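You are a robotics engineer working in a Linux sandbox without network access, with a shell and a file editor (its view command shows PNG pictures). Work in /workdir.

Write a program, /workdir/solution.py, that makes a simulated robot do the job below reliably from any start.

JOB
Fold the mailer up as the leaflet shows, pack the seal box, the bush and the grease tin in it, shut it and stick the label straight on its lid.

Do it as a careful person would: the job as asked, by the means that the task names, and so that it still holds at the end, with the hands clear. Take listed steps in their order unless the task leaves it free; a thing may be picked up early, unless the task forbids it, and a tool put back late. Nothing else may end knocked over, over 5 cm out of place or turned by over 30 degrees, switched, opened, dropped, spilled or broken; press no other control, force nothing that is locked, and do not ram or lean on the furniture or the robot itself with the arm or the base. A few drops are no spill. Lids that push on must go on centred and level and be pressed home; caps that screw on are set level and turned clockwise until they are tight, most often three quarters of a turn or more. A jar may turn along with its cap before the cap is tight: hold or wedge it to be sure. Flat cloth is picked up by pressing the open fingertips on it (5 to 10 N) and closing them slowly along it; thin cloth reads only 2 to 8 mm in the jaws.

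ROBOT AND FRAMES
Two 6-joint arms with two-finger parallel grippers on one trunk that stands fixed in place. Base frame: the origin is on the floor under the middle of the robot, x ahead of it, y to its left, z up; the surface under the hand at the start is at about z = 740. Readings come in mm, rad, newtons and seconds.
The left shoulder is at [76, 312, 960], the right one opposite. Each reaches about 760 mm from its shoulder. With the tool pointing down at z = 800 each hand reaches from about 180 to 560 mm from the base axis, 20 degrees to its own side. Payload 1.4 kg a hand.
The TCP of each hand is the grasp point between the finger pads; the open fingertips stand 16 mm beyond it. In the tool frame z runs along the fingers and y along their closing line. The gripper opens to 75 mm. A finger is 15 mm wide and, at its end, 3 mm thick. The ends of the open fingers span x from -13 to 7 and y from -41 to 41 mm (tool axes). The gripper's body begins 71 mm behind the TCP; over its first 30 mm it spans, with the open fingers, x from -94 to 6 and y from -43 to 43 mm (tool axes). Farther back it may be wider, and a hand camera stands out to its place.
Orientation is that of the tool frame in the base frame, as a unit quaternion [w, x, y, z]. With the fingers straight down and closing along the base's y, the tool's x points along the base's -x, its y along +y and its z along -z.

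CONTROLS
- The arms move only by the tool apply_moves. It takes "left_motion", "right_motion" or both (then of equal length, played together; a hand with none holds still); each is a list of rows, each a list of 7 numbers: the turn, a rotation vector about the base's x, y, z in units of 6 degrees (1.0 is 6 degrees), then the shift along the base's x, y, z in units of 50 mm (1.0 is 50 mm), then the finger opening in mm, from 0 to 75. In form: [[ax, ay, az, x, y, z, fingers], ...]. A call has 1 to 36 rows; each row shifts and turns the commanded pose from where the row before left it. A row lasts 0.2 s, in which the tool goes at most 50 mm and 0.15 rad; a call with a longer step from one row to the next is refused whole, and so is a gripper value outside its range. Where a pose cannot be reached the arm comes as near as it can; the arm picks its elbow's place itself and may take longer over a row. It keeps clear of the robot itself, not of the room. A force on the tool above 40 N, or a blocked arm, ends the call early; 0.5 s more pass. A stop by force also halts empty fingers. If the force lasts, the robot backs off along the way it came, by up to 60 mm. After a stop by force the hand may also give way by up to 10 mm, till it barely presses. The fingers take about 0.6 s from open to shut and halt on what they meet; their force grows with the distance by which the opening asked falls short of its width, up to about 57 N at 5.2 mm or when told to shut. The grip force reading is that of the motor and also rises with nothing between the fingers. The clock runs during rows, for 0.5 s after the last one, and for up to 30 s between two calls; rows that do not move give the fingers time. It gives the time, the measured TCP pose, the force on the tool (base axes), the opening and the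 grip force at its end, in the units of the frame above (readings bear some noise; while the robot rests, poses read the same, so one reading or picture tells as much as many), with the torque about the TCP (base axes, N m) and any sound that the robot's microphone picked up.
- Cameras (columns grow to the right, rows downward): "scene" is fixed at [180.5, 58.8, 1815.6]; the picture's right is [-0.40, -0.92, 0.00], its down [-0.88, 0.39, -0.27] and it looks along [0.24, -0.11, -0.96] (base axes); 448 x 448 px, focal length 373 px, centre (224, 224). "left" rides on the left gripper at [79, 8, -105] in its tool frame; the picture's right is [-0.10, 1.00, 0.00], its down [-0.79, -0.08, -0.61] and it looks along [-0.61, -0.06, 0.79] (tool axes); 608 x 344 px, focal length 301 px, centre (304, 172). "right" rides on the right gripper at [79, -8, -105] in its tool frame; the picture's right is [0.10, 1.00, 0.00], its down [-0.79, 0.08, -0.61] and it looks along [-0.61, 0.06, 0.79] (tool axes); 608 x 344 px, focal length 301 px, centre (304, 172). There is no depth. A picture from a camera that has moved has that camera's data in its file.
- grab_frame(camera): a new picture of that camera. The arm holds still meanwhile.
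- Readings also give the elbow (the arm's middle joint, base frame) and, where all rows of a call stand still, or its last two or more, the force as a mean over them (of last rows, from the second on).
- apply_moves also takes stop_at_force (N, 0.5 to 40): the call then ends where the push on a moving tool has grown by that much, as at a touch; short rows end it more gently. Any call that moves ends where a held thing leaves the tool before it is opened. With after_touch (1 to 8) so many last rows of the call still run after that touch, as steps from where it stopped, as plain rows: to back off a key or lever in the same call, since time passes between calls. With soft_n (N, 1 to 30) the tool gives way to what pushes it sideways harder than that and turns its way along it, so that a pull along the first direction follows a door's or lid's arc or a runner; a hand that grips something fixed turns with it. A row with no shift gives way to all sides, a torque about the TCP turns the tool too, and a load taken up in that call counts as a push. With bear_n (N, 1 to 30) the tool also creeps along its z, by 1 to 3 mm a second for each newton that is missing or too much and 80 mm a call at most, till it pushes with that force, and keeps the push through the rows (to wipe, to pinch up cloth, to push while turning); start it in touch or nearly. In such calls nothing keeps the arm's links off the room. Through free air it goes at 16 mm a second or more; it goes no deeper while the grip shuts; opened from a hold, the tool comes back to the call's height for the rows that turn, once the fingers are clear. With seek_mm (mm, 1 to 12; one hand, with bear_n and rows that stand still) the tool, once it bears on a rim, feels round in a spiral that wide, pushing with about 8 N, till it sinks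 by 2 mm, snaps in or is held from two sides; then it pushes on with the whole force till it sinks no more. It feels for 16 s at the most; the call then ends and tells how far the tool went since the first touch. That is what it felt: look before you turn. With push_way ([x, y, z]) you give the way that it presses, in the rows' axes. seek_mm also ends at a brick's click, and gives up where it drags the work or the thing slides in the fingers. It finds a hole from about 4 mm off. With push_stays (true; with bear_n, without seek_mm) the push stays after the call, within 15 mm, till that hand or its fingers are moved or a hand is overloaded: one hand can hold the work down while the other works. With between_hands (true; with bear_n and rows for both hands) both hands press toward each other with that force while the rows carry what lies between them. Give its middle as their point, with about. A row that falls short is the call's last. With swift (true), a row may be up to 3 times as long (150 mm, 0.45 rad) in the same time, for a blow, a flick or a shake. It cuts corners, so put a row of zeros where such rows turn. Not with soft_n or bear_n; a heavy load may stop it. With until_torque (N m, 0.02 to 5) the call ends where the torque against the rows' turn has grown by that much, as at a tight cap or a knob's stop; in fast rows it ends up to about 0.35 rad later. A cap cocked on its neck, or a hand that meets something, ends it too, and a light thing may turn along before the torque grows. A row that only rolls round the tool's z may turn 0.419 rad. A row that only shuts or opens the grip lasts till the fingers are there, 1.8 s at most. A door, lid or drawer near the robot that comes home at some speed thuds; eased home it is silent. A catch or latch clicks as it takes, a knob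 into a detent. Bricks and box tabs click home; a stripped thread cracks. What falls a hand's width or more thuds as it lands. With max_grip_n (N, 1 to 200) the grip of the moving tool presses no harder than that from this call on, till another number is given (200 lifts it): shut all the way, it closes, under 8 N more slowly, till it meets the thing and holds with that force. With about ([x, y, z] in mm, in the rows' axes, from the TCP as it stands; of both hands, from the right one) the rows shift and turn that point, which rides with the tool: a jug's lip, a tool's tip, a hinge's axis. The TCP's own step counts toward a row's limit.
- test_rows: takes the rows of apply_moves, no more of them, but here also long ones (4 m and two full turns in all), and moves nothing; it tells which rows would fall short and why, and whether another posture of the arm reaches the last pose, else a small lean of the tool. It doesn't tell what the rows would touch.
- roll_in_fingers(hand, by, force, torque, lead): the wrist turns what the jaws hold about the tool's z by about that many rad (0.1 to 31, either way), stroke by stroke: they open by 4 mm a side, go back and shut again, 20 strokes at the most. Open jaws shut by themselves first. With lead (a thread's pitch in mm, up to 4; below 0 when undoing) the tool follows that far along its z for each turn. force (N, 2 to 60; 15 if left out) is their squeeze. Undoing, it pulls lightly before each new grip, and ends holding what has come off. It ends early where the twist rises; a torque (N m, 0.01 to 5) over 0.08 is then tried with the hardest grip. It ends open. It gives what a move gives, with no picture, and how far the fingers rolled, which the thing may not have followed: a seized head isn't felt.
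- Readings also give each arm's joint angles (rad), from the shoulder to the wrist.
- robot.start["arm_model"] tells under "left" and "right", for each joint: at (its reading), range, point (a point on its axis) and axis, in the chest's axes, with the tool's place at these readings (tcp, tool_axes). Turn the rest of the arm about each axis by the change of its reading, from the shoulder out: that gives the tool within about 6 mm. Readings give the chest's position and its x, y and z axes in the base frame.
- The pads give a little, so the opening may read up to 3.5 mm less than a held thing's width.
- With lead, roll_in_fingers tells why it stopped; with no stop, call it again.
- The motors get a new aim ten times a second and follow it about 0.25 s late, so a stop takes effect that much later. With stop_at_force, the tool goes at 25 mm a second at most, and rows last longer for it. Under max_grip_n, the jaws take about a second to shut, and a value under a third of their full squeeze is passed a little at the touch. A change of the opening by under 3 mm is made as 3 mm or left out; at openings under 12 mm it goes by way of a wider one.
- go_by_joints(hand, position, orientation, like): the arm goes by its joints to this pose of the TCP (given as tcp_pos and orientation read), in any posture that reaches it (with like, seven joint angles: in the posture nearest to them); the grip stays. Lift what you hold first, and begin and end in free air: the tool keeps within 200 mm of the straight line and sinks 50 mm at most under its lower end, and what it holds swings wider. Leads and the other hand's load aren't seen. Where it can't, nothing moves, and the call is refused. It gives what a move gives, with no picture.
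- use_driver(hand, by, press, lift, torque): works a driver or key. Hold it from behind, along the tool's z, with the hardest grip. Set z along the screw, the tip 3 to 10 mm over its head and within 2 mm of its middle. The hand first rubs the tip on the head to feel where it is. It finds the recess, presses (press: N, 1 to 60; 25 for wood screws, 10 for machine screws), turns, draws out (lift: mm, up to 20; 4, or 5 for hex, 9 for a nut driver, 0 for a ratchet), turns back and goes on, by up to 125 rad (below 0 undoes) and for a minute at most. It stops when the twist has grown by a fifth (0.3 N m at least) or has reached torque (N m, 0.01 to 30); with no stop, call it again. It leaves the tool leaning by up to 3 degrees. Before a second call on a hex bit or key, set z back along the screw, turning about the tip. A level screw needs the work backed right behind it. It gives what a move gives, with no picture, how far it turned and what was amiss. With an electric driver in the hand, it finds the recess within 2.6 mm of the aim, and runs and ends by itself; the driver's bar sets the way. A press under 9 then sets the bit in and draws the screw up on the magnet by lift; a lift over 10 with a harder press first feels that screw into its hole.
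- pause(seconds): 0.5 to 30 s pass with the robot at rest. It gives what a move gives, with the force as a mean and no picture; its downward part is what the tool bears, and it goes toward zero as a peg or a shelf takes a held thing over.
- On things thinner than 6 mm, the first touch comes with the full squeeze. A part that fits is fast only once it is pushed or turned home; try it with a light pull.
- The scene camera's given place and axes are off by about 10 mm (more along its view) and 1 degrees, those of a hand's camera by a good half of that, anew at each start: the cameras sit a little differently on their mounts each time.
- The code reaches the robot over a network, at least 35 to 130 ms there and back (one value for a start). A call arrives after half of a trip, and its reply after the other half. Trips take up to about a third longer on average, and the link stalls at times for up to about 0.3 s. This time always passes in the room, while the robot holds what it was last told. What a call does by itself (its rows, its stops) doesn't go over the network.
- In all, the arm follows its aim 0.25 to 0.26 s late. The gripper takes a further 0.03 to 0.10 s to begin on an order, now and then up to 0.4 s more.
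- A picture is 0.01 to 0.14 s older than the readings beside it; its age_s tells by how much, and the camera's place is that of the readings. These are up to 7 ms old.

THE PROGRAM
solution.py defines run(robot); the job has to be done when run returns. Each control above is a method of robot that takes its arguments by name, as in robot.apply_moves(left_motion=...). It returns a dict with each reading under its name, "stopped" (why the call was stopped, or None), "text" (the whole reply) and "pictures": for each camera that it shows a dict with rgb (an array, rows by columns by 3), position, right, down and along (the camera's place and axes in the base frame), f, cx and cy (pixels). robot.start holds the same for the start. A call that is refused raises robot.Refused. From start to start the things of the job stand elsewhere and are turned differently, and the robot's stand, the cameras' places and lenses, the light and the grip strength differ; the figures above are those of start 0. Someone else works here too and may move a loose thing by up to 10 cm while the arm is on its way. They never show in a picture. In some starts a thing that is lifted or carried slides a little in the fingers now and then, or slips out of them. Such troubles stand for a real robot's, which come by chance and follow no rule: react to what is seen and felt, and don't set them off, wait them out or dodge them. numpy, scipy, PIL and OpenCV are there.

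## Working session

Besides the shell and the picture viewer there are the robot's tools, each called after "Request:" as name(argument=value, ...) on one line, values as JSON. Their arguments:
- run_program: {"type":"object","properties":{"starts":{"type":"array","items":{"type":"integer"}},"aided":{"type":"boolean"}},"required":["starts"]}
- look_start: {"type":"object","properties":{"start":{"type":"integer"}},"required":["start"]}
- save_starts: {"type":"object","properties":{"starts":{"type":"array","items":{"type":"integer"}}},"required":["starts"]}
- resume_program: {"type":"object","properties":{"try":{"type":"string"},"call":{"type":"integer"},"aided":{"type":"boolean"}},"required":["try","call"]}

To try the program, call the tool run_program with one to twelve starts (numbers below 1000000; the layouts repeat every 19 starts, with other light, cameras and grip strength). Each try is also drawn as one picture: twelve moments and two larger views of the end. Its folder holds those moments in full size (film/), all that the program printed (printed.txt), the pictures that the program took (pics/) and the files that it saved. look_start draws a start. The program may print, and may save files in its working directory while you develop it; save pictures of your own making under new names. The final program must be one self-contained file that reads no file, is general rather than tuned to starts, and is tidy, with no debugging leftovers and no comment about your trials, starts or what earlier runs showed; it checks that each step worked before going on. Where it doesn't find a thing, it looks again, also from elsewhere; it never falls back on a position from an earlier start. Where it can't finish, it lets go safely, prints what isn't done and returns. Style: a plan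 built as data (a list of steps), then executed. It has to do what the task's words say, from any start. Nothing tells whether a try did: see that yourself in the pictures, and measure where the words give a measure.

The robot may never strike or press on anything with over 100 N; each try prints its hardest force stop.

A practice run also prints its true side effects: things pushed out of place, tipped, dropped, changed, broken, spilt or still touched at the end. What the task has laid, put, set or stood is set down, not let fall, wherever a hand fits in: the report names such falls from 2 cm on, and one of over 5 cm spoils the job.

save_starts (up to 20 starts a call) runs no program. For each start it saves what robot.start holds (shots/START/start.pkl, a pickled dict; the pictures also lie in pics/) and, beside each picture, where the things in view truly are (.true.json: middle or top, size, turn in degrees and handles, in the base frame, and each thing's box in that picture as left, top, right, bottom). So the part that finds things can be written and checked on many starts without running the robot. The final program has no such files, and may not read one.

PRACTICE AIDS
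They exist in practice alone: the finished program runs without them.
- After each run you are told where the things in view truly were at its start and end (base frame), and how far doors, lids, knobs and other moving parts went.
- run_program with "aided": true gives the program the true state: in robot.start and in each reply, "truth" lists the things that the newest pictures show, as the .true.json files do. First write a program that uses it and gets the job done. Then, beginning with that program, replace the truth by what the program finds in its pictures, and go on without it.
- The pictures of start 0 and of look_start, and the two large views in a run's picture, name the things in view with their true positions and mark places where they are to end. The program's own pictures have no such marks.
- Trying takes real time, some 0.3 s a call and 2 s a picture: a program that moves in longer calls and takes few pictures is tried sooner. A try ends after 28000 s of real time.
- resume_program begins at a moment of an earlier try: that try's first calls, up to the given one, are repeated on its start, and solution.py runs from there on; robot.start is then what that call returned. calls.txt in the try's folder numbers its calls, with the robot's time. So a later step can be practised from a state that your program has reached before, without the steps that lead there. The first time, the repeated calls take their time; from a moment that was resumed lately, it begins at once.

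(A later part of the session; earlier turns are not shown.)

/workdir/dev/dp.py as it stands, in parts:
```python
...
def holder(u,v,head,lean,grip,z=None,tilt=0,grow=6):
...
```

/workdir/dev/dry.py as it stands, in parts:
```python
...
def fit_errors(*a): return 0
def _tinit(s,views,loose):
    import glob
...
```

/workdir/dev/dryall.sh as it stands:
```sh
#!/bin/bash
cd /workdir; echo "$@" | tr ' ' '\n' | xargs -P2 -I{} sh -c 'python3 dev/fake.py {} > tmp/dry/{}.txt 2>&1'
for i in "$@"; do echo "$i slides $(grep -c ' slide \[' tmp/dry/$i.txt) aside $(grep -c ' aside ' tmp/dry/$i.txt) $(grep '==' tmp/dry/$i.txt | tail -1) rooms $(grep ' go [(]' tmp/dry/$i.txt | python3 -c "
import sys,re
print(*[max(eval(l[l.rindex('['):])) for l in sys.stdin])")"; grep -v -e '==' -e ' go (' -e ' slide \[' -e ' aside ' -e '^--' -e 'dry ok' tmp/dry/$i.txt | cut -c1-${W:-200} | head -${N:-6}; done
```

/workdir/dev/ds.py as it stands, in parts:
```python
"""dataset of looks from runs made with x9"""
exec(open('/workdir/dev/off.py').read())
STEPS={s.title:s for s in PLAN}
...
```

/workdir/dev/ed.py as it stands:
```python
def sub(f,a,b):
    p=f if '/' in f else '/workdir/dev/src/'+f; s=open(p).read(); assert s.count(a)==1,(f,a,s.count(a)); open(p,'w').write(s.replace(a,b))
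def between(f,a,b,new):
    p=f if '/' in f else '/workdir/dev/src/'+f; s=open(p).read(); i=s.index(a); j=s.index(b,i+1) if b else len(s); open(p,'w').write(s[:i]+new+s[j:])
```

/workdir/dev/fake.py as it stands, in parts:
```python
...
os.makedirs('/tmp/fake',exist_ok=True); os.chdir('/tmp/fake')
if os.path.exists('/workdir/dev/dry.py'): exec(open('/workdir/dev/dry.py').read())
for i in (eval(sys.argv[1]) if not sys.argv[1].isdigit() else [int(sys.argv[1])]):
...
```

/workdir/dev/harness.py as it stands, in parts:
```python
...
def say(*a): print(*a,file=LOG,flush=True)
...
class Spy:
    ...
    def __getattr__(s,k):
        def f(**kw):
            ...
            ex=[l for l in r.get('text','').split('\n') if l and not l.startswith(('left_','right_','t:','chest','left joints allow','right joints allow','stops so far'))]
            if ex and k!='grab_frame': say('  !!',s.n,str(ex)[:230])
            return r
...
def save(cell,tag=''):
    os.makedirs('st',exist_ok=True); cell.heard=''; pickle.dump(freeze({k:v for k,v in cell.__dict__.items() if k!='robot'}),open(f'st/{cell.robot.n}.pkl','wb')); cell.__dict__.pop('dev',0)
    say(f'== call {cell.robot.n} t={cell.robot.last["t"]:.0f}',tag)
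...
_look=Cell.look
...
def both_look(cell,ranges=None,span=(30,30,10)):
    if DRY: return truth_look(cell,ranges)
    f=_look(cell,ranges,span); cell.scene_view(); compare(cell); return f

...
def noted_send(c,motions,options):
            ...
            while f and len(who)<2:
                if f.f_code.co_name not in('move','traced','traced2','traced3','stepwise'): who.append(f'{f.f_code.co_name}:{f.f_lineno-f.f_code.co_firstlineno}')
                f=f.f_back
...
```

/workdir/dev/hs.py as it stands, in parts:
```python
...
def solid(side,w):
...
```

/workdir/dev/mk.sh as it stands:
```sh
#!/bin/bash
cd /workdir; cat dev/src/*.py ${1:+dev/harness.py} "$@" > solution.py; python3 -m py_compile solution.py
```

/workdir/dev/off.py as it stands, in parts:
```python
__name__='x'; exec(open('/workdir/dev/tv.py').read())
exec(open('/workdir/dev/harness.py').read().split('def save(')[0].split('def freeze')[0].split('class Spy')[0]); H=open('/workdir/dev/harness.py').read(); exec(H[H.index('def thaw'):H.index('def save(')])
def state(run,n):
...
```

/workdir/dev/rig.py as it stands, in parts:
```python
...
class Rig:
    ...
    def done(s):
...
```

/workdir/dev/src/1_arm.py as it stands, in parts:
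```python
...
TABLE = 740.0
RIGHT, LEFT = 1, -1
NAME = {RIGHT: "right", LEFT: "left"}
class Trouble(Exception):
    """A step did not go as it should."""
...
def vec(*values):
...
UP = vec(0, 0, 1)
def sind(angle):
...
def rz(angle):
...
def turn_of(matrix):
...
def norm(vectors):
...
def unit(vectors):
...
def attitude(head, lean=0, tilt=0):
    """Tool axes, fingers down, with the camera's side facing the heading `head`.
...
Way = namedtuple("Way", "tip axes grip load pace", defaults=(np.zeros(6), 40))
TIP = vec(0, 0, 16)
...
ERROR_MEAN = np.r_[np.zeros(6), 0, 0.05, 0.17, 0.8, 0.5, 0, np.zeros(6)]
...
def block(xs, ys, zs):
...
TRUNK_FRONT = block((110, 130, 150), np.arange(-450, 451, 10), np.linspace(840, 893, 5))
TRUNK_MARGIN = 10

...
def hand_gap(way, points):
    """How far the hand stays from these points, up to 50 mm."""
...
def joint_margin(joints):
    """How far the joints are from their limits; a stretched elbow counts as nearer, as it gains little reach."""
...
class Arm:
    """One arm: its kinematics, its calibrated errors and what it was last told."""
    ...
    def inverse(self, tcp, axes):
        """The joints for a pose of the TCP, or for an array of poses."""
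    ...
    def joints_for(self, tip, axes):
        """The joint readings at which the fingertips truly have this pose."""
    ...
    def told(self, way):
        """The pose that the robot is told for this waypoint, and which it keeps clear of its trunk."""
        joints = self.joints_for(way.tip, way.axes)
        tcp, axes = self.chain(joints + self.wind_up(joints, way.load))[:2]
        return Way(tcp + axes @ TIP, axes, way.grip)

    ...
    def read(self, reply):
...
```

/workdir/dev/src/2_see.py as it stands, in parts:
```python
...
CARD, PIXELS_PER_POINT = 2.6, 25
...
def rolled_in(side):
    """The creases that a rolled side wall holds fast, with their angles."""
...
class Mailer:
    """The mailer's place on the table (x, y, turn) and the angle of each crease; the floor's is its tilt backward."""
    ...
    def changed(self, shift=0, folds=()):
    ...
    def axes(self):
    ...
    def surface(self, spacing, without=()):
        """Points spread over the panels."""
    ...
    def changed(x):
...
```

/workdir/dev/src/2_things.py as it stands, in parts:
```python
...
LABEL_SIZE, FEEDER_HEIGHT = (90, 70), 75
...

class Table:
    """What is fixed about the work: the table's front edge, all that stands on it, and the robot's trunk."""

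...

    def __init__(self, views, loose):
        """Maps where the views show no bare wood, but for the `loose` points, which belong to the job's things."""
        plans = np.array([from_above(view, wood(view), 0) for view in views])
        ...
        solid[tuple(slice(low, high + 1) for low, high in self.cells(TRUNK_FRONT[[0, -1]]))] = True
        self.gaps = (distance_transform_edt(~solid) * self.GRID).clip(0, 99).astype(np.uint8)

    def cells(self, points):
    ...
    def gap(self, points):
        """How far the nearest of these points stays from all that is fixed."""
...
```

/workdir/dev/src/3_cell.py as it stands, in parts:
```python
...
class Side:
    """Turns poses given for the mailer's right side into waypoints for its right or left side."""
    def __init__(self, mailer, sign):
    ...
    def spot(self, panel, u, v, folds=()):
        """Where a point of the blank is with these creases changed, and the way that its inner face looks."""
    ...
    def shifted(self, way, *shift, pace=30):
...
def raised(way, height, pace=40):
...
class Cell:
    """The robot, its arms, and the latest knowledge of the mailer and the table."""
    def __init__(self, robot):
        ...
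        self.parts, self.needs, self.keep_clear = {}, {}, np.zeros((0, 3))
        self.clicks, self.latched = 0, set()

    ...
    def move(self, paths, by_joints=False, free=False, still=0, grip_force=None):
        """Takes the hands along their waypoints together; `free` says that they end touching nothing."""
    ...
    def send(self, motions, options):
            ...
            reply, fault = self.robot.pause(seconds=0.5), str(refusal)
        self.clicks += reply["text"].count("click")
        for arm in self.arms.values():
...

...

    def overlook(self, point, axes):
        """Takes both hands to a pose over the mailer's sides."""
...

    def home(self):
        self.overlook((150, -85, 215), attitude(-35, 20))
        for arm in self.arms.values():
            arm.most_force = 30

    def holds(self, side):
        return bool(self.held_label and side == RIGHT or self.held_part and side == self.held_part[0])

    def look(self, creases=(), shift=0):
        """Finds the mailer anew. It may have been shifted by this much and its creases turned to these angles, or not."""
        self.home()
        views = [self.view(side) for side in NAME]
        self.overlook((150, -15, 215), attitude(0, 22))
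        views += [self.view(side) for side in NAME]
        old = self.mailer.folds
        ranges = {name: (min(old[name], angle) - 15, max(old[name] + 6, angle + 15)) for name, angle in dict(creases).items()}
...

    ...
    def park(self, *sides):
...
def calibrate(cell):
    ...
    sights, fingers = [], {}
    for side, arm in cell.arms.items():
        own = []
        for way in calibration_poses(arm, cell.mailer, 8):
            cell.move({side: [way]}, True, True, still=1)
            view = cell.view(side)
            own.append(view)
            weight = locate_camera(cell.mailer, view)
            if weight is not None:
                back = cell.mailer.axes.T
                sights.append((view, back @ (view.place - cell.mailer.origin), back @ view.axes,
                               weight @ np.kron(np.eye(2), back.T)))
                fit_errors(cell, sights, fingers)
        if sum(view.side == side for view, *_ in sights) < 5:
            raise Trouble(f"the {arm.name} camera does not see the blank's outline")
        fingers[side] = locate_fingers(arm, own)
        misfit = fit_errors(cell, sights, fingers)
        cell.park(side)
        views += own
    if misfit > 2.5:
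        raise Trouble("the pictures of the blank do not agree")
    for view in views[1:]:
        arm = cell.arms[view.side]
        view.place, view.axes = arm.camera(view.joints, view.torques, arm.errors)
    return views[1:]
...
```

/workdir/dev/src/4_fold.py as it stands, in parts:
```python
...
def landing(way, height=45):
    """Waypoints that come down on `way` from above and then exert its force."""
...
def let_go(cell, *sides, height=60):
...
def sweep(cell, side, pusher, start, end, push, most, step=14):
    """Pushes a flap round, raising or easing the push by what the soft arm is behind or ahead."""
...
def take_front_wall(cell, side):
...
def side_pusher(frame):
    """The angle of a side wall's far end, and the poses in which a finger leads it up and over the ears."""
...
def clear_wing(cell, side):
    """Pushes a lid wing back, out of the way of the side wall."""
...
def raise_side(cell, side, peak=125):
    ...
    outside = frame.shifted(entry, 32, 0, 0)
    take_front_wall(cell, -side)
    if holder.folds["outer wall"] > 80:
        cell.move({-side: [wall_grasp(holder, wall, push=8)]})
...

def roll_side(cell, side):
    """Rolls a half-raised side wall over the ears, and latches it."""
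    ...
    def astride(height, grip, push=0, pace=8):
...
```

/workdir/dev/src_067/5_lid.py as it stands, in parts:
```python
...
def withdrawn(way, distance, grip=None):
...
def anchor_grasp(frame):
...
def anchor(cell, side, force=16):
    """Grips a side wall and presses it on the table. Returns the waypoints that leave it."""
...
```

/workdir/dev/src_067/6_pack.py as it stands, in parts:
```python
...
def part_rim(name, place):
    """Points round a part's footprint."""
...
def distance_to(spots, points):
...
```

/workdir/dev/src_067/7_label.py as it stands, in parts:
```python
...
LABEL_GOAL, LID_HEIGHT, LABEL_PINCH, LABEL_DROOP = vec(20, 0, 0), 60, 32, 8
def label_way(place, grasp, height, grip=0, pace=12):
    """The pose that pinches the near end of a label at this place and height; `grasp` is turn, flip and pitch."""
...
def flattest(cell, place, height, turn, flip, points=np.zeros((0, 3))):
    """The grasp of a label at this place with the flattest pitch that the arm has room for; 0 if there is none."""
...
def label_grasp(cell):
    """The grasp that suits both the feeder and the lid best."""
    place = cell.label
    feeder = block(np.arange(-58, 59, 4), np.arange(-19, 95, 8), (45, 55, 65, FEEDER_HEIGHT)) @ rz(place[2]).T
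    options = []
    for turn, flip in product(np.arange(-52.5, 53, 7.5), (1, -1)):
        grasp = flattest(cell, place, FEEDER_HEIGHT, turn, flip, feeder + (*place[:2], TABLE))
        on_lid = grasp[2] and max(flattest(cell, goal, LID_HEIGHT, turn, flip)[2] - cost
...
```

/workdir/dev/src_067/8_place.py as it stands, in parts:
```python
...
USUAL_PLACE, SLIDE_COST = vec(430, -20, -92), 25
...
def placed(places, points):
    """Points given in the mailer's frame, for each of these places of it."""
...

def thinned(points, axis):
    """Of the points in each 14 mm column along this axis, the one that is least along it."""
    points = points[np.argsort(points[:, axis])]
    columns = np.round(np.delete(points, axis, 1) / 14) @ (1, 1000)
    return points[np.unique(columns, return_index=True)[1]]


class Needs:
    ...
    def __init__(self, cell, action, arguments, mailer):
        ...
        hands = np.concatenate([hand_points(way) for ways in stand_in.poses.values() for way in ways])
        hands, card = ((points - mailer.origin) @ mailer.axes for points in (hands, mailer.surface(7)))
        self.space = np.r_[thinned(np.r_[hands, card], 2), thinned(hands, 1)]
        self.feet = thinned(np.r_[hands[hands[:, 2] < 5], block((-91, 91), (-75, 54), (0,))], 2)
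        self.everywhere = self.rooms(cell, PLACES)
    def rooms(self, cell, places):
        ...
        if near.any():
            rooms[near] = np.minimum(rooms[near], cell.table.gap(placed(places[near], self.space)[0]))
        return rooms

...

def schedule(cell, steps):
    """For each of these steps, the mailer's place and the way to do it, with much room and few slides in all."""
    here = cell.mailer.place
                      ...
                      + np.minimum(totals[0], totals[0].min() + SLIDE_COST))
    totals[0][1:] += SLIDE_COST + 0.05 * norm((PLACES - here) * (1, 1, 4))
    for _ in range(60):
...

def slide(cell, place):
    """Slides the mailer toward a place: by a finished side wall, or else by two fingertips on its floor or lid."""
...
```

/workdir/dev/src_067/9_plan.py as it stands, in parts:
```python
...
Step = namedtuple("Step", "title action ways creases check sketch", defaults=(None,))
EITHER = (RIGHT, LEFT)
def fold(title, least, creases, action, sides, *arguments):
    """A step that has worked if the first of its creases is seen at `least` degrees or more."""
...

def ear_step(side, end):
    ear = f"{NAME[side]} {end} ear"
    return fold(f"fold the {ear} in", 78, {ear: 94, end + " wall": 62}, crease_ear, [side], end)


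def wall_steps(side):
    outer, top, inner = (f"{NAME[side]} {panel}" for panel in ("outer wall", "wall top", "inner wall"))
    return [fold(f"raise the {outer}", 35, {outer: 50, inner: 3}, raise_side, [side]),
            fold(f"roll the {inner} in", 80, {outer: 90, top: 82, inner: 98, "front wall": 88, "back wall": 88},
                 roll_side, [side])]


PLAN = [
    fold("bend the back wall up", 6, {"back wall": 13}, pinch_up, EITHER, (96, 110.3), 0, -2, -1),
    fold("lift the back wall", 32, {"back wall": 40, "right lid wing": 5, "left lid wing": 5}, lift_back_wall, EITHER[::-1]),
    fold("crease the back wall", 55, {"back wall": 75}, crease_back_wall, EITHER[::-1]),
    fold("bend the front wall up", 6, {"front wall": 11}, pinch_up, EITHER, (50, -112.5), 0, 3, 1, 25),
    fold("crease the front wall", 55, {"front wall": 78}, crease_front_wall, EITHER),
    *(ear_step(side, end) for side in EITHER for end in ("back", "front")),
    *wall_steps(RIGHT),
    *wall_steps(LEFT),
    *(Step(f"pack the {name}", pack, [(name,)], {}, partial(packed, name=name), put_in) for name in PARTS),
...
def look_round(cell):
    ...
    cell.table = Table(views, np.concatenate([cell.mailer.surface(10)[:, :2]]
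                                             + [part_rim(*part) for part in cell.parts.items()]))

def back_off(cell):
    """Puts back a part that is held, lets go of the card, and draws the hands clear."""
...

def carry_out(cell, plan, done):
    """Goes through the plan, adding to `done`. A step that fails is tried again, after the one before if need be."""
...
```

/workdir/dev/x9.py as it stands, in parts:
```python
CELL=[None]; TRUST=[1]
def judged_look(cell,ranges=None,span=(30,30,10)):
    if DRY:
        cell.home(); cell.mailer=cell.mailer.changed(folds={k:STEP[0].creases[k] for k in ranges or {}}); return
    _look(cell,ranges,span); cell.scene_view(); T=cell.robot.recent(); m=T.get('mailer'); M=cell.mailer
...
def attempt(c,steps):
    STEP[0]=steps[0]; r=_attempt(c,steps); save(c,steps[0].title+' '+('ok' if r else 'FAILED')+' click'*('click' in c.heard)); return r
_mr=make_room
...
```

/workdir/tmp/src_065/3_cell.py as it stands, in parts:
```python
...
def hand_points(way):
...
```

```bash
cd /workdir && python3 - <<'E'
exec(open('/workdir/dev/ed.py').read())
sub('3_cell.py','self.clicks, self.latched = 0, set()','self.clicked = False')
sub('3_cell.py','self.clicks += reply["text"].count("click")','self.clicked |= "click" in reply["text"]')
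between('4_fold.py','def roll_side(',None,'''def astride(frame, height, grip, push=0, pace=8):
    return frame.way((87 - max(0, grip / 2 - 5), -6, height), attitude(-90, 28), grip, force=-UP * push, pace=pace)


def roll_side(cell, side):
    """Rolls a half-raised side wall over the ears, and latches it."""
    frame, first = cell.side(side), -side not in cell.mailer.walled
    start, pusher = side_pusher(frame)
    (press_ears if first else hold_front_wall)(cell, -side)
    if side in cell.mailer.walled:
        over = frame.shifted(astride(frame, 40, 44), 12, 0, 0, pace=12)
        cell.move({side: [raised(over, 60), over]})
    else:
        if first:
            clear_wing(cell, side)
        cell.move({side: [raised(pusher(start, 14), 40), pusher(start, 14)]})
        sweep(cell, side, pusher, start, 215, 1, 4, 20)
        cell.move({side: [pusher(225, push=2), pusher(238, push=1.5)]})
    latch_side(cell, side, frame)
    let_go(cell, side, height=70)
    (let_go if first else free_front_wall)(cell, -side)


def latch_side(cell, side, frame):
    """Squeezes the inner wall's tabs across the floor, then draws them down into their slots with a light grip."""
    way = partial(astride, frame)
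    for height, force in ((10, 28), (30, 9), (18, 45), (30, 11), (18, 57), (30, 13)):
        cell.move({side: [way(height, 28, 5 * (height < 20)), way(height, 28)]}, grip_force=200)
        cell.move({side: [way(height, 0)]}, still=5, grip_force=force)
        if height > 10:
            low = way(max(10, height - 10), 0, 1.8 * min(force, 9), 3)
            cell.move({side: [way(height, 0)] * 2 + [low]}, still=1, grip_force=min(force, 10))
        cell.move({side: [cell.arms[side].goal._replace(grip=22, load=np.zeros(6))]}, still=1, grip_force=200)
        if cell.clicked:
            break


''')
sub('4_fold.py','''    take_front_wall(cell, -side)
    if holder.folds["outer wall"] > 80:''','''    cell.clicked = False
    take_front_wall(cell, -side)
    if cell.mailer.walled:''')
# ---- table
sub('2_things.py','''    def __init__(self, views, loose):
        """Maps where the views show no bare wood, but for the `loose` points, which belong to the job's things."""''','''    def __init__(self, views, loose, label):
        """Maps where the views show no bare wood, but for the `loose` points, which belong to the job's things."""''')
sub('2_things.py','''        self.gaps = (distance''','''        solid[self.cells(feeder_points(label, -LABEL_SIZE[0] / 2))] = True
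        self.gaps = (distance''')
sub('2_things.py','''class Table:''','''def feeder_points(label, front):
    """Points that fill the feeder under a label at this place, from this far along the label on."""
    points = block(np.arange(-58, 59, 3), np.arange(front, 95, 3), np.arange(FEEDER_HEIGHT, 40, -5))
    return points @ rz(label[2]).T + (*label[:2], TABLE)


class Table:''')
sub('7_label.py','''    place = cell.label
    feeder = block(np.arange(-58, 59, 4), np.arange(-19, 95, 8), (45, 55, 65, FEEDER_HEIGHT)) @ rz(place[2]).T
    options = []
''','''    feeder, options = feeder_points(cell.label, -19), []
''')
sub('7_label.py','flattest(cell, place, FEEDER_HEIGHT, turn, flip, feeder + (*place[:2], TABLE))','flattest(cell, cell.label, FEEDER_HEIGHT, turn, flip, feeder)')
# ---- place
sub('8_place.py','''def thinned(points, axis):
    """Of the points in each 14 mm column along this axis, the one that is least along it."""
    points = points[np.argsort(points[:, axis])]
    columns = np.round(np.delete(points, axis, 1) / 14) @ (1, 1000)
    return points[np.unique(columns, return_index=True)[1]]
''','''def thinned(points, axis):
    """Of the points in each 8 mm column along this axis, the one that is least along it."""
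    points = points[np.argsort(points[:, axis])]
    columns = np.round(np.delete(points, axis, 1) / 8) @ (1, 1000)
    return points[np.unique(columns, return_index=True)[1]]
''')
sub('8_place.py','''        hands, card = ((points - mailer.origin) @ mailer.axes for points in (hands, mailer.surface(7)))
        self.space = np.r_[thinned(np.r_[hands, card], 2), thinned(hands, 1)]
''','''        told = np.concatenate([hand_points(cell.arms[side].told(way)) - (TRUNK_MARGIN, 0, 0)
                               for side, ways in stand_in.poses.items() for way in ways] + [hands])
        hands, told, card = ((points - mailer.origin) @ mailer.axes for points in (hands, told, mailer.surface(7)))
        low = thinned(np.r_[hands, card], 2)
        self.space = np.r_[low[norm(low[:, :2] / (150, 100)) > 1], thinned(told[abs(told[:, 2] - 126) < 45], 1)]
''')
sub('8_place.py','''cell.table.gap(placed(places[near], self.space)[0]))
''','''cell.table.gap(placed(places[near], self.space)[0]) - 4)
''')
sub('8_place.py','''def schedule(cell, steps):
    """For each of these steps, the mailer's place and the way to do it, with much room and few slides in all."""''','''def schedule(cell, steps, slides):
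    """For each of these steps, the mailer's place and the way to do it, with much room and few slides in all.

    The more `slides` have just been made, the less another is worth.
    """''')
sub('8_place.py','totals[0][1:] += SLIDE_COST + 0.05','totals[0][1:] += SLIDE_COST * 2 ** slides + 0.05')
between('8_place.py','def slide(',None,'''def slide_by_wall(cell, shift):
    """Carries the mailer along the table by a finished side wall, as far as an arm reaches. Returns how far."""
    def grasp(side, share):
        return anchor_grasp(Side(cell.mailer.changed(shift * share), side))._replace(grip=0)

    def merit(side, share):
        room = min(cell.arms[side].room(raised(grasp(side, k), z)) for k in (0, share) for z in (0, 75))
        return min(room, 12) + 0.03 * room + 5 * share

    side, share = max(product(cell.mailer.walled, (0.3, 0.6, 1)), key=lambda choice: merit(*choice))
    end = grasp(side, share)
    cell.park(-side)
    anchor(cell, side, 0)
    cell.move({side: [end]}, still=1)
    cell.move({side: [end._replace(grip=38)] * 3 + [withdrawn(raised(end, 40), 25, 38)]}, grip_force=200)
    return shift * share


def slide_by_pressing(cell, shift):
    """Drags the mailer along the table under the fingertips of both hands, as far as they reach. Returns how far."""
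    mailer = cell.mailer
    card = mailer.surface(10)
    if mailer.folds["lid"] > 70:
        spots, card = [(72, 0, LID_HEIGHT)], card[:0]
    else:
        spots = [(u, v, CARD) for u, v in ((140, 20), (140, -15), (50, 10), (20, 10))]
        spots += [(70, 165, CARD)] * (mailer.folds["back wall"] < 4)
        card = card[card[:, 2] > TABLE + 8]

    def presser(side, share, spot, head, lean):
        return Side(mailer.changed(shift * share), side).way(spot + UP * 7 * sind(lean), attitude(head, lean), 40,
                                                             force=-8 * UP, pace=12)

    def options(side, share):
        for pose in product(spots, (0, -30, 30, -60), (5, 24, 42)):
            start, end = presser(side, 0, *pose), presser(side, share, *pose)
            room = min(*map(cell.arms[side].room, (start, end, raised(start, 60), raised(end, 60))), 2 * hand_gap(start, card))
            yield min(room, 8) + 0.1 * min(room, 25) + 0.02 * pose[0][0], share, pose

    def merit(pair):
        right, left = (presser(side, 0, *option[2]) for side, option in zip(NAME, pair))
        return pair[0][0] + pair[1][0] + 6 * pair[0][1] + min(hand_gap(right, hand_points(left)), 30)

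    pair = max((pair for share in (0.4, 1) for pair in product(*(sorted(options(side, share))[-8:] for side in NAME))), key=merit)
    paths = {side: [presser(side, share * k, *pose) for k in (0, 0.3, 0.6, 0.85, 1, 1)] for side, (_, share, pose) in zip(NAME, pair)}
    drags = {side: 3 * unit(path[-1].tip - path[0].tip) for side, path in paths.items()}
    cell.home()
    cell.move({side: [raised(path[0], 60)] for side, path in paths.items()}, True, True)
    cell.move({side: landing(path[0]) for side, path in paths.items()})
    for k in range(1, 6):
        cell.move({side: [path[k]._replace(load=path[k].load + np.r_[drags[side], 0, 0, 0])] for side, path in paths.items()})
        for side, arm in cell.arms.items():
            drag = drags[side] + 0.2 * (arm.goal.tip - arm.pose()[0]) * (1, 1, 0)
            drags[side] = unit(drag) * min(norm(drag), 9)
    cell.move({side: path[-1:] for side, path in paths.items()})
    let_go(cell, RIGHT, LEFT)
    return shift * pair[0][1]


def slide(cell, place):
    by_wall = cell.mailer.walled and cell.mailer.folds["lid"] < 70
    cell.look(shift=(slide_by_wall if by_wall else slide_by_pressing)(cell, place - cell.mailer.place))


def make_room(cell, steps):
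    """Clears the parts away and slides the mailer till the first of these steps can be done. Returns its arguments."""
    slides = 0
    for _ in range(9):
        chosen = schedule(cell, steps, slides)
        place, needs = chosen[0]
        card = (cell.mailer.surface(14) - cell.mailer.origin) @ cell.mailer.axes
        swept = np.concatenate([*placed(np.linspace(cell.mailer.place, place, 6), card)[0]]
                               + [placed(spot[None], later.space)[0][0] for spot, later in chosen])
        cell.keep_clear = thinned(swept[swept[:, 2] < TABLE + 28], 2)
        in_the_way = [name for name, spot in cell.parts.items()
                      if distance_to(part_rim(name, spot), cell.keep_clear).min() < 16]
        if in_the_way and steps[0].action is not pack:
            move_aside(cell, in_the_way[0])
        elif (place != cell.mailer.place).any():
            slide(cell, place)
            slides += 1
        else:
            cell.home()
            return needs.arguments
    raise Trouble("the mailer does not go where there is room for the step")
''')
# ---- plan
between('9_plan.py','def ear_step','    *(ear_step','''def ear_step(side, end):
    ear = f"{NAME[side]} {end} ear"
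    return fold(f"fold the {ear} in", 78, {ear: 96, end + " wall": 66}, crease_ear, [side], end)


def wall_steps(side):
    outer, top, inner, wing = (f"{NAME[side]} {panel}" for panel in ("outer wall", "wall top", "inner wall", "lid wing"))
    return [fold(f"raise the {outer}", 35, {outer: 50, top: 8, inner: 1, wing: 0, "front wall": 72 if side == RIGHT else 88},
                 raise_side, [side]),
            Step(f"roll the {inner} in", roll_side, [(side,)], {**rolled_in(side), wing: 0, "front wall": 88, "back wall": 88},
                 lambda cell: cell.clicked and side in cell.mailer.walled)]


PLAN = [
    fold("bend the back wall up", 6, {"back wall": 12, "right back ear": 2, "left back ear": 2},
         pinch_up, EITHER, (96, 110.3), -6, 3, -1),
    fold("lift the back wall", 32, {"back wall": 40, "right lid wing": 5, "left lid wing": 5}, lift_back_wall, EITHER[::-1]),
    fold("crease the back wall", 55, {"back wall": 78}, crease_back_wall, EITHER[::-1]),
    fold("bend the front wall up", 7, {"front wall": 11}, pinch_up, EITHER, (50, -112.5), 3, 3, 1, 25),
    fold("crease the front wall", 55, {"front wall": 78}, crease_front_wall, EITHER),
''')
sub('9_plan.py','for part in cell.parts.items()]))','for part in cell.parts.items()]), cell.label)')
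between('9_plan.py','    for side, arm in cell.arms.items():\n        loose','def carry_out','''    for side, arm in cell.arms.items():
        loose = Way(*arm.pose(), 0 if cell.holds(side) else min(arm.width + 18, 75), pace=15)
        retreats = [loose._replace(tip=withdrawn(loose, back).tip + (ahead, 0, up))
                    for back, ahead, up in ((45, 0, 45), (20, 10, 70), (0, 30, 70), (0, 30, 30))]
        if loose.tip[2] < TABLE + 190:
            with suppress(Trouble):
                cell.move({side: [loose] * 3 + [max(retreats, key=lambda way: min(arm.room(way), 5))]},
                          grip_force=None if cell.holds(side) else 200)


def attempt(cell, steps):
    """Does the first of these steps and tells whether it has worked."""
    step = steps[0]
    try:
        step.action(cell, *make_room(cell, steps))
    except Trouble as trouble:
        print(f"{step.title}: {trouble}")
        back_off(cell)
    cell.look(step.creases)
    return step.check(cell)


''')
sub('/workdir/dev/harness.py',"cell.heard=''; ","")
sub('/workdir/dev/harness.py',"if ex and k!='grab_frame'","if ex and k!='grab_frame'") if 0 else 0
sub('/workdir/dev/harness.py',"not in('move','traced'","not in('move','play','traced'")
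sub('/workdir/dev/x9.py',"+' click'*('click' in c.heard))",")")
sub('/workdir/dev/x9.py',"def judged_look(cell,ranges=None,span=(30,30,10)):","def judged_look(cell,ranges=(),shift=0):")
sub('/workdir/dev/x9.py',"cell.home(); cell.mailer=cell.mailer.changed(folds={k:STEP[0].creases[k] for k in ranges or {}}); return","cell.home(); cell.overlook((150, -15, 215), attitude(0, 22)); cell.clicked=True; cell.mailer=cell.mailer.changed(shift,ranges); return")
sub('/workdir/dev/x9.py',"_look(cell,ranges,span);","_look(cell,ranges,shift);")
sub('/workdir/dev/dry.py',"def _tinit(s,views,loose):","def _tinit(s,views,loose,label):")
sub('/workdir/dev/dry.py',"    X,Y,Z=","    solid[s.cells(feeder_points(p,-45))]=True; X,Y,Z=")
E
dev/mk.sh dev/x9.py; export OMP_NUM_THREADS=1 OPENBLAS_NUM_THREADS=1; time FAST=1 N=3 W=150 dev/dryall.sh 0 3 6 7 11 13
```

```text
0 slides 4 aside 2 == call 438 t=845 fold the tuck flap in ok rooms 21 29 31 31 31 32 38 32 32 25 57 35 40 95 73 84 27 21 20 28
   raised in ['move:953', 'overlook:1021', 'judged_look:2390', 'attempt:2220']
Stopped: the right hand cannot reach there. Not done: shut the lid; stick the label on.
3 slides 5 aside 1 == call 510 t=975 stick the label on ok rooms 36 27 33 32 31 29 45 36 24 16 29 50 54 76 56 74 26 26 30 39 27
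6 slides 5 aside 3 == call 531 t=1016 stick the label on ok rooms 51 38 28 28 31 40 34 43 26 31 62 28 54 95 75 84 27 40 25 27 47
7 slides 7 aside 2 == call 423 t=803 fold the right lid wing in ok rooms 26 25 26 27 28 26 26 23 23 21 21 25 40 81 65 76 25 41
   raised in ['move:953', 'overlook:1021', 'judged_look:2390', 'attempt:2220']
Stopped: the right hand cannot reach there. Not done: fold the left lid wing in; fold the tuck flap in; shut the lid; stick the label on.
11 slides 4 aside 2 == call 507 t=981 stick the label on ok rooms 31 26 28 30 31 34 29 34 41 26 59 28 64 95 84 82 37 53 32 38 26
13 slides 5 aside 1 == call 437 t=839 fold the tuck flap in ok rooms 1 6 17 21 31 31 22 31 20 31 50 41 54 95 82 81 33 25 21 28
   raised in ['move:953', 'overlook:1021', 'judged_look:2390', 'attempt:2220']
Stopped: the right hand cannot reach there. Not done: shut the lid; stick the label on.
real	1m57.175s
user	3m34.523s
sys	0m14.101s
```

```bash
cd /workdir && python3 - <<'E'
exec(open('/workdir/dev/L.py').read())
A={s:Arm(s,start(0)) for s in NAME}
for pt,h,l in (((150,-15,215),0,22),((150,-15,190),0,22),((160,0,190),-10,24),((160,0,170),-10,28),((170,0,170),-10,32)):
    R=np.array([[min(A[s].room(Side(Mailer((x,y,t)),s).way(pt,attitude(h,l),75)) for s in NAME for t in(-100,-90,-80)) for y in(0,60,120)] for x in(300,400,460,510)])
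    w=Side(Mailer((0,0,0)),1).way(pt,attitude(h,l),75); cam=w.tip+w.axes@(A[1].camera_place-TIP)-(0,0,740)
    print(pt,h,l,cam.round(),R.round().tolist())
E
```

```text
(150, -15, 215) 0 22 [269.  -7. 297.] [[35.0, 27.0, 17.0], [23.0, 18.0, 11.0], [7.0, 4.0, -17.0], [-27.0, -33.0, -38.0]]
(150, -15, 190) 0 22 [269.  -7. 272.] [[40.0, 37.0, 27.0], [33.0, 28.0, 21.0], [18.0, 15.0, 8.0], [-12.0, -16.0, -13.0]]
(160, 0, 190) -10 24 [281. -13. 268.] [[40.0, 40.0, 33.0], [39.0, 34.0, 26.0], [24.0, 20.0, 11.0], [-11.0, -9.0, -14.0]]
(160, 0, 170) -10 28 [286. -14. 240.] [[40.0, 40.0, 39.0], [40.0, 40.0, 32.0], [35.0, 29.0, 20.0], [11.0, 2.0, -5.0]]
(170, 0, 170) -10 32 [301. -15. 231.] [[40.0, 40.0, 29.0], [40.0, 40.0, 28.0], [36.0, 27.0, 15.0], [14.0, 6.0, -8.0]]
```

```bash
cd /workdir && python3 - <<'E'
exec(open('/workdir/dev/ed.py').read())
between('3_cell.py','    def overlook(','    def holds','''    def home(self):
        """Takes the hands to where their cameras overlook the mailer from its front corners."""
        frame = Mailer(self.mailer.place.clip((340, -120, -105), (460, 120, -75)))
        self.move({side: [Side(frame, side).way((150, -85, 215), attitude(-35, 20), 75 * (not self.holds(side)))]
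                   for side in NAME}, True, True)
        for arm in self.arms.values():
            arm.most_force = 30

    def abreast(self, side):
        """The pose from which a hand's camera overlooks the mailer from its side."""
        ways = [self.side(side).way((165, v, 180), attitude(head, 28), 75 * (not self.holds(side)))
                for v in (0, -25, 30, -50, 60, -85, 90) for head in (-10, 15, -30)]
        return max(ways, key=lambda way: min(self.arms[side].room(way), 15))

''')
sub('3_cell.py','self.overlook((150, -15, 215), attitude(0, 22))','self.move({side: [self.abreast(side)] for side in NAME}, True, True)')
sub('/workdir/dev/x9.py','cell.overlook((150, -15, 215), attitude(0, 22))','cell.move({side: [cell.abreast(side)] for side in NAME}, True, True)')
E
dev/mk.sh dev/x9.py; export OMP_NUM_THREADS=1 OPENBLAS_NUM_THREADS=1; time FAST=1 N=3 W=150 dev/dryall.sh 0 1 2 4 5 7 8 9 10 12 13 14 15 16 17 18 | sed 's/== call//; s/stick the label on ok//'
```

```text
0 slides 4 aside 2  506 t=975  rooms 21 29 31 31 31 32 38 32 32 25 57 35 40 95 73 84 27 21 20 28 31
1 slides 5 aside 2  521 t=979  rooms 53 34 38 32 31 27 62 39 30 27 28 54 53 76 53 72 26 26 28 36 27
2 slides 5 aside 2  522 t=989  rooms 11 16 31 28 26 30 30 31 21 16 16 28 32 84 89 71 26 43 32 21 26
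4 slides 2 aside 2  481 t=937  rooms 41 47 19 17 27 24 42 29 23 45 29 52 52 52 52 52 46 40 35 41 26
5 slides 2 aside 1  473 t=916  rooms 19 45 25 18 39 44 27 35 28 45 26 54 64 68 68 68 26 43 32 21 16
7 slides 7 aside 2  542 t=1021  rooms 26 25 26 27 28 26 26 23 23 21 21 25 40 81 65 76 25 41 29 28 31
8 slides 7 aside 2  543 t=1028  rooms 31 25 27 32 26 29 26 34 30 31 27 32 40 81 56 76 26 19 29 34 26
9 slides 3 aside 2  497 t=953  rooms 51 40 26 37 16 21 51 33 27 51 27 54 54 76 69 69 41 26 26 40 27
10 slides 4 aside 1  494 t=958  rooms 39 36 18 25 25 28 36 43 26 26 38 54 54 78 78 67 25 52 32 34 16
12 slides 3 aside 3  505 t=971  rooms 42 31 27 32 31 26 58 23 30 22 21 54 45 66 57 66 27 60 42 40 26
13 slides 5 aside 1  506 t=970  rooms 1 6 17 21 31 31 22 31 20 31 50 41 54 95 82 81 33 25 21 28 31
14 slides 2 aside 3  495 t=958  rooms 49 37 39 32 41 29 45 34 17 31 32 55 54 88 83 75 35 41 28 25 33
15 slides 6 aside 3  542 t=1025  rooms 32 28 31 32 31 28 27 43 28 11 58 28 54 95 75 84 27 49 27 36 36
16 slides 0 aside 0  rooms 
   raised in ['label_grasp:1826', 'sketch_label:1927', '__init__:1986', 'rehearse:2021', 'rehearse:2422', 'run:2247']
Stopped: the label is out of reach. Not done: bend the back wall up; lift the back wall; crease the back wall; bend the front wall up; crease the fron
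17 slides 5 aside 3  530 t=1014  rooms 26 31 31 26 26 31 40 43 28 25 29 54 54 78 83 67 25 52 32 34 16
18 slides 5 aside 3  529 t=1004  rooms 36 29 36 27 26 33 31 43 26 21 62 23 40 93 68 86 22 49 27 36 36
real	5m45.580s
user	10m28.844s
sys	0m41.181s
```

```bash
cd /workdir && cat > dev/x10.py <<'E'
@guard
def run(robot):
    c=Cell(robot); a=c.arms[RIGHT]; p0,R0=a.sent
    tests=[(Way(vec(0,y,z),attitude(h,l,t),g),f'y{y} z{z} h{h} l{l} t{t} g{g}') for y,z,h,l,t,g in((-50,745,-90,24,0,66),(-150,745,-90,24,0,40),(50,745,-70,24,0,66),(-50,745,-115,5,0,75),(-100,745,-150,24,0,40),(-100,790,180,28,0,30),(-20,790,180,50,0,38),(-100,760,180,12,-58,75),(-50,750,-90,26,27,30),(-100,750,180,0,0,60))]
    tests+=[(label_way((0,y,yaw),(turn,flip,pitch),75,26),f'label y{y} dir{yaw+turn} f{flip} p{pitch}') for y,yaw,turn,flip,pitch in((-451,-109,-30,1,64),(-451,-109,-30,-1,64),(-451,-109,-45,1,70),(-451,-109,-45,-1,70),(-447,-61,-52,1,60),(-447,-61,-52,-1,60),(-367,-59,-30,1,64),(-367,-59,-30,-1,64),(-367,-59,30,-1,64),(-367,-59,30,1,64))]
    for w,tag in tests:
        at=lambda x:w._replace(tip=vec(x,*w.tip[1:]))
        x0=next((x for x in range(500,100,-1) if hand_gap(at(x),TRUNK_FRONT)<0),100)+70
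        tcp=at(x0).tip-w.axes@TIP
        rows=[[*(turn_of(w.axes@R0.T)/6),*((tcp-p0)*(1,1,.6)/50),w.grip],[0,0,0,0,0,(tcp-p0)[2]*.4/50,w.grip]]+[[0,0,0,-3/50,0,0,w.grip]]*34
        t=robot.test_rows(right_motion=[[float(v) for v in r] for r in rows])['text']
        m=re.search(r'rows? (\d+)',t); k=int(m[1]) if m else 36; x=x0-3*(k-2)
        say(tag,'| row',k,'x',x,'gap',round(hand_gap(at(x),TRUNK_FRONT)),'jm',round(100*joint_margin(a.inverse(at(x).tip-w.axes@TIP,w.axes))),re.sub(r'[\d, ]{12,}',' ',t)[:130].replace('\n',' '))
E
dev/mk.sh dev/x10.py
```

```text
(no output)
```

Request:
run_program(starts=[16])

```text
start 16: the program ran to its end; ended at 3 s after 20 calls; force stops 0; side effects: none; picture: runs/071_start16/film.png
truly, at the start (base frame, mm): mailer middle [354.0, -152.0, 741.0], turned -96.0 degrees; seal box middle [394.0, 276.0, 748.0], turned -49.0 degrees; mailer inside top [358.0, -152.0, 743.0], turned -96.0 degrees; bush middle [493.0, 115.0, 749.0], turned 159.0 degrees; grease tin middle [631.0, 136.0, 749.0], turned 51.0 degrees; label middle [343.0, -451.0, 815.0], turned -109.0 degrees; mailer right outer wall middle [341.0, -272.0, 741.0], turned to -0.0 degrees (shut 90.0, open 0.0); mailer right front ear middle [260.0, -254.0, 741.0], turned to -0.0 degrees (shut 90.0, open 0.0); mailer right wall top middle [338.0, -304.0, 741.0], turned to 0.0 degrees (shut 90.0, open 0.0); mailer front wall middle [271.0, -143.0, 741.0], turned to 0.0 degrees (shut 90.0, open 0.0); mailer right inner wall middle [334.0, -337.0, 741.0], turned to 0.0 degrees (shut 90.0, open 0.0); mailer right back ear middle [424.0, -271.0, 741.0], turned to 0.0 degrees (shut 90.0, open 0.0); mailer back wall middle [437.0, -161.0,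 741.0], turned to -0.0 degrees (shut 90.0, open 0.0); mailer right lid wing middle [508.0, -270.0, 741.0], turned to 0.0 degrees (shut 90.0, open 0.0); mailer left front ear middle [284.0, -33.0, 741.0], turned to -0.0 degrees (shut 90.0, open 0.0); mailer left outer wall middle [366.0, -32.0, 741.0], turned to -0.0 degrees (shut 90.0, open 0.0)
truly, at the end (base frame, mm): mailer middle [354.0, -152.0, 741.0], turned -96.0 degrees; seal box middle [394.0, 276.0, 748.0], turned -49.0 degrees; mailer inside top [358.0, -152.0, 743.0], turned -96.0 degrees; bush middle [493.0, 115.0, 749.0], turned 159.0 degrees; grease tin middle [631.0, 136.0, 749.0], turned 51.0 degrees; label middle [343.0, -451.0, 815.0], turned -109.0 degrees; mailer right outer wall middle [341.0, -272.0, 741.0], turned to -0.0 degrees (shut 90.0, open 0.0); mailer right front ear middle [260.0, -254.0, 741.0], turned to -0.0 degrees (shut 90.0, open 0.0); mailer right wall top middle [338.0, -304.0, 741.0], turned to 0.0 degrees (shut 90.0, open 0.0); mailer front wall middle [271.0, -143.0, 741.0], turned to 0.0 degrees (shut 90.0, open 0.0); mailer right inner wall middle [334.0, -337.0, 741.0], turned to 0.0 degrees (shut 90.0, open 0.0); mailer right back ear middle [424.0, -271.0, 741.0], turned to 0.0 degrees (shut 90.0, open 0.0); mailer back wall middle [437.0, -161.0, 741.0], turned to -0.0 degrees (shut 90.0, open 0.0); mailer right lid wing middle [508.0, -270.0, 741.0], turned to 0.0 degrees (shut 90.0, open 0.0); mailer left front ear middle [284.0, -33.0, 741.0], turned to -0.0 degrees (shut 90.0, open 0.0); mailer left outer wall middle [366.0, -32.0, 741.0], turned to -0.0 degrees (shut 90.0, open 0.0)
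truly, parts that move: mailer right outer wall turns from 90 (shut) to 0 (open) degrees: -0 at the start, -0 to -0 on the way, -0 at the end; mailer right front ear turns from 90 (shut) to 0 (open) degrees: -0 at the start, -0 to -0 on the way, -0 at the end; mailer right wall top turns from 90 (shut) to 0 (open) degrees: 0 at the start, 0 to 0 on the way, 0 at the end; mailer front wall turns from 90 (shut) to 0 (open) degrees: 0 at the start, 0 to 0 on the way, 0 at the end; mailer right inner wall turns from 90 (shut) to 0 (open) degrees: 0 at the start, 0 to 0 on the way, 0 at the end; mailer right back ear turns from 90 (shut) to 0 (open) degrees: 0 at the start, 0 to 0 on the way, 0 at the end; mailer back wall turns from 90 (shut) to 0 (open) degrees: -0 at the start, -0 to -0 on the way, -0 at the end; mailer right lid wing turns from 90 (shut) to 0 (open) degrees: 0 at the start, 0 to 0 on the way, 0 at the end
```

```bash
cd /workdir && cut -c1-190 runs/071_start16/log.txt
```

```text
y-50 z745 h-90 l24 t0 g66 | row 19 x 223 gap 15 jm 59 right hand would fall short: row (row 19: the arm would meet the robot's body; short by 4.0 mm and 0.0 rad; no clear posture reach
y-150 z745 h-90 l24 t0 g40 | row 15 x 223 gap 25 jm 33 right hand would fall short: row (row 15: the arm would meet the robot's body; short by 4.0 mm and 0.0 rad; no clear posture reach
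y50 z745 h-70 l24 t0 g66 | row 19 x 238 gap 10 jm 107 right hand would fall short: row (row 19: the arm would meet the robot's body; short by 3.0 mm and 0.0 rad; no clear posture reach
y-50 z745 h-115 l5 t0 g75 | row 22 x 222 gap 7 jm 92 right hand would fall short: row (row 22: the arm would meet the robot's body; short by 4.0 mm and 0.0 rad; no clear posture reach
y-100 z745 h-150 l24 t0 g40 | row 23 x 290 gap 4 jm 57 right hand would fall short: row (row 23: the arm would meet the robot's body; short by 3.0 mm and 0.0 rad; no clear posture reach
y-100 z790 h180 l28 t0 g30 | row 25 x 300 gap 1 jm 67 right hand would fall short: row (row 25: the arm would meet the robot's body; short by 5.0 mm and 0.0 rad; no clear posture reach
y-20 z790 h180 l50 t0 g38 | row 2 x 325 gap 20 jm 76 right hand would fall short: row (row 2: the arm would meet the robot's body; short by 61.0 mm and 0.0 rad; no clear posture reach
y-100 z760 h180 l12 t-58 g75 | row 2 x 246 gap 5 jm 31 right hand would fall short: row (row 2: the arm would meet the robot's body; short by 71.0 mm and 0.0 rad; no clear posture reach
y-50 z750 h-90 l26 t27 g30 | row 28 x 255 gap -7 jm 40 right hand would fall short: row (row 28: the arm would meet the robot's body; short by 3.0 mm and 0.0 rad; no clear posture reach
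y-100 z750 h180 l0 t0 g60 | row 36 x 213 gap -13 jm 75 every row is in reach
label y-451 dir-139 f1 p64 | row 34 x 286 gap -11 jm -3 right hand would fall short: row (row 34: joint 3 at its end (1 is at the shoulder); short by 5.0 mm and 0.0 rad; no clear posture
label y-451 dir-139 f-1 p64 | row 20 x 355 gap 8 jm -9 right hand would fall short: row (row 20: joint 3, 4 at its end (1 is at the shoulder); short by 4.0 mm and 0.0 rad; no clear post
label y-451 dir-154 f1 p70 | row 25 x 297 gap 1 jm 22 right hand would fall short: row (row 25: the arm would meet the robot's body; short by 4.0 mm and 0.0 rad; no clear posture reach
label y-451 dir-154 f-1 p70 | row 1 x 382 gap 50 jm -9 right hand would fall short: row (row 1: joint 6 at its end (1 is at the shoulder); short by 4.0 mm and 0.07 rad; no clear posture
label y-447 dir-113 f1 p60 | row 23 x 336 gap 3 jm -3 right hand would fall short: row (row 23: joint 3 at its end (1 is at the shoulder); short by 5.0 mm and 0.0 rad; no clear posture
label y-447 dir-113 f-1 p60 | row 36 x 331 gap -15 jm 5 every row is in reach
label y-367 dir-89 f1 p64 | row 12 x 399 gap 29 jm -6 right hand would fall short: row (row 12: joint 4 at its end (1 is at the shoulder); short by 5.0 mm and 0.0 rad; no clear posture
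label y-367 dir-89 f-1 p64 | row 36 x 325 gap -24 jm 2 every row is in reach
label y-367 dir-29 f-1 p64 | row 36 x 264 gap -11 jm 39 every row is in reach
label y-367 dir-29 f1 p64 | row 1 x 361 gap 33 jm -41 right hand would fall short: row (row 1: joint 6 at its end (1 is at the shoulder); short by 53.0 mm and 0.768 rad; no clear postu
```

```bash
cd /workdir && python3 - <<'E'
exec(open('/workdir/dev/ed.py').read())
sub('1_arm.py','TRUNK_MARGIN = 10','TRUNK_MARGIN = 4')
sub('1_arm.py','return Way(tcp + axes @ TIP, axes, way.grip)','return Way(tcp + axes @ TIP, axes, 75)')
sub('1_arm.py','and which it keeps clear of its trunk."""','and which it keeps clear of its trunk as if wide open."""')
sub('8_place.py','yield min(room, 8) +','yield min(room, 11) +')
sub('9_plan.py','min(arm.room(way), 5)','min(arm.room(way), 8)')
E
dev/mk.sh dev/x9.py; export OMP_NUM_THREADS=1 OPENBLAS_NUM_THREADS=1; FAST=1 N=3 W=150 dev/dryall.sh 16 14 | sed 's/== call//; s/stick the label on ok//'; python3 - <<'E'
exec(open('/workdir/dev/off.py').read())
c=state('067_start16',49); print(c.label)
for e in (c.arms[1].errors,ERROR_MEAN):
  c.arms[1].errors=e; a=c.arms[1]; F=feeder_points(c.label,-19); out=[]
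  for turn,flip,pitch in product(np.arange(-67.5,68,7.5),(1,-1),range(79,45,-3)):
    way=label_way(c.label,(turn,flip,pitch),75,26); W=way, withdrawn(way, 22), raised(withdrawn(way, 22), 45)
    r=[min(100*joint_margin(a.joints_for(w.tip,w.axes)) for w in W),min(hand_gap(w,TRUNK_FRONT) for w in W),min(hand_gap(a.told(w),TRUNK_FRONT) for w in W),hand_gap(way,F)]
    out.append((round(min(r)),turn,flip,pitch,*map(round,r)))
  print(sorted(out)[::-1][:8].__repr__().replace('np.float64',''))
E
```

```text
16 slides 0 aside 0  rooms 
   raised in ['label_grasp:1826', 'sketch_label:1927', '__init__:1986', 'rehearse:2021', 'rehearse:2422', 'run:2247']
Stopped: the label is out of reach. Not done: bend the back wall up; lift the back wall; crease the back wall; bend the front wall up; crease the fron
14 slides 2 aside 3  495 t=958  rooms 49 37 46 32 36 29 45 34 17 31 32 55 59 88 83 75 35 41 28 25 22
[ 352. -452. -110.]
[(10, (-45.0), 1, 67, 33, 13, 10, 10), (9, (7.5), -1, 49, 15, 17, 12, 9), (9, (7.5), -1, 46, 19, 26, 16, 9), (9, (0.0), -1, 46, 11, 21, 11, 9), (9, (-45.0), 1, 64, 35, 13, 10, 9), (9, (-45.0), 1, 61, 36, 15, 11, 9), (9, (-45.0), 1, 58, 38, 17, 12, 9), (8, (30.0), -1, 52, 45, 14, 16, 8)]
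[(10, (-45.0), 1, 67, 35, 13, 16, 10), (9, (22.5), -1, 61, 27, 10, 11, 9), (9, (22.5), -1, 58, 29, 10, 13, 9), (9, (7.5), -1, 49, 16, 17, 21, 9), (9, (7.5), -1, 46, 21, 26, 24, 9), (9, (0.0), -1, 46, 13, 21, 20, 9), (9, (-45.0), 1, 79, 20, 12, 13, 9), (9, (-45.0), 1, 76, 26, 13, 14, 9)]
```

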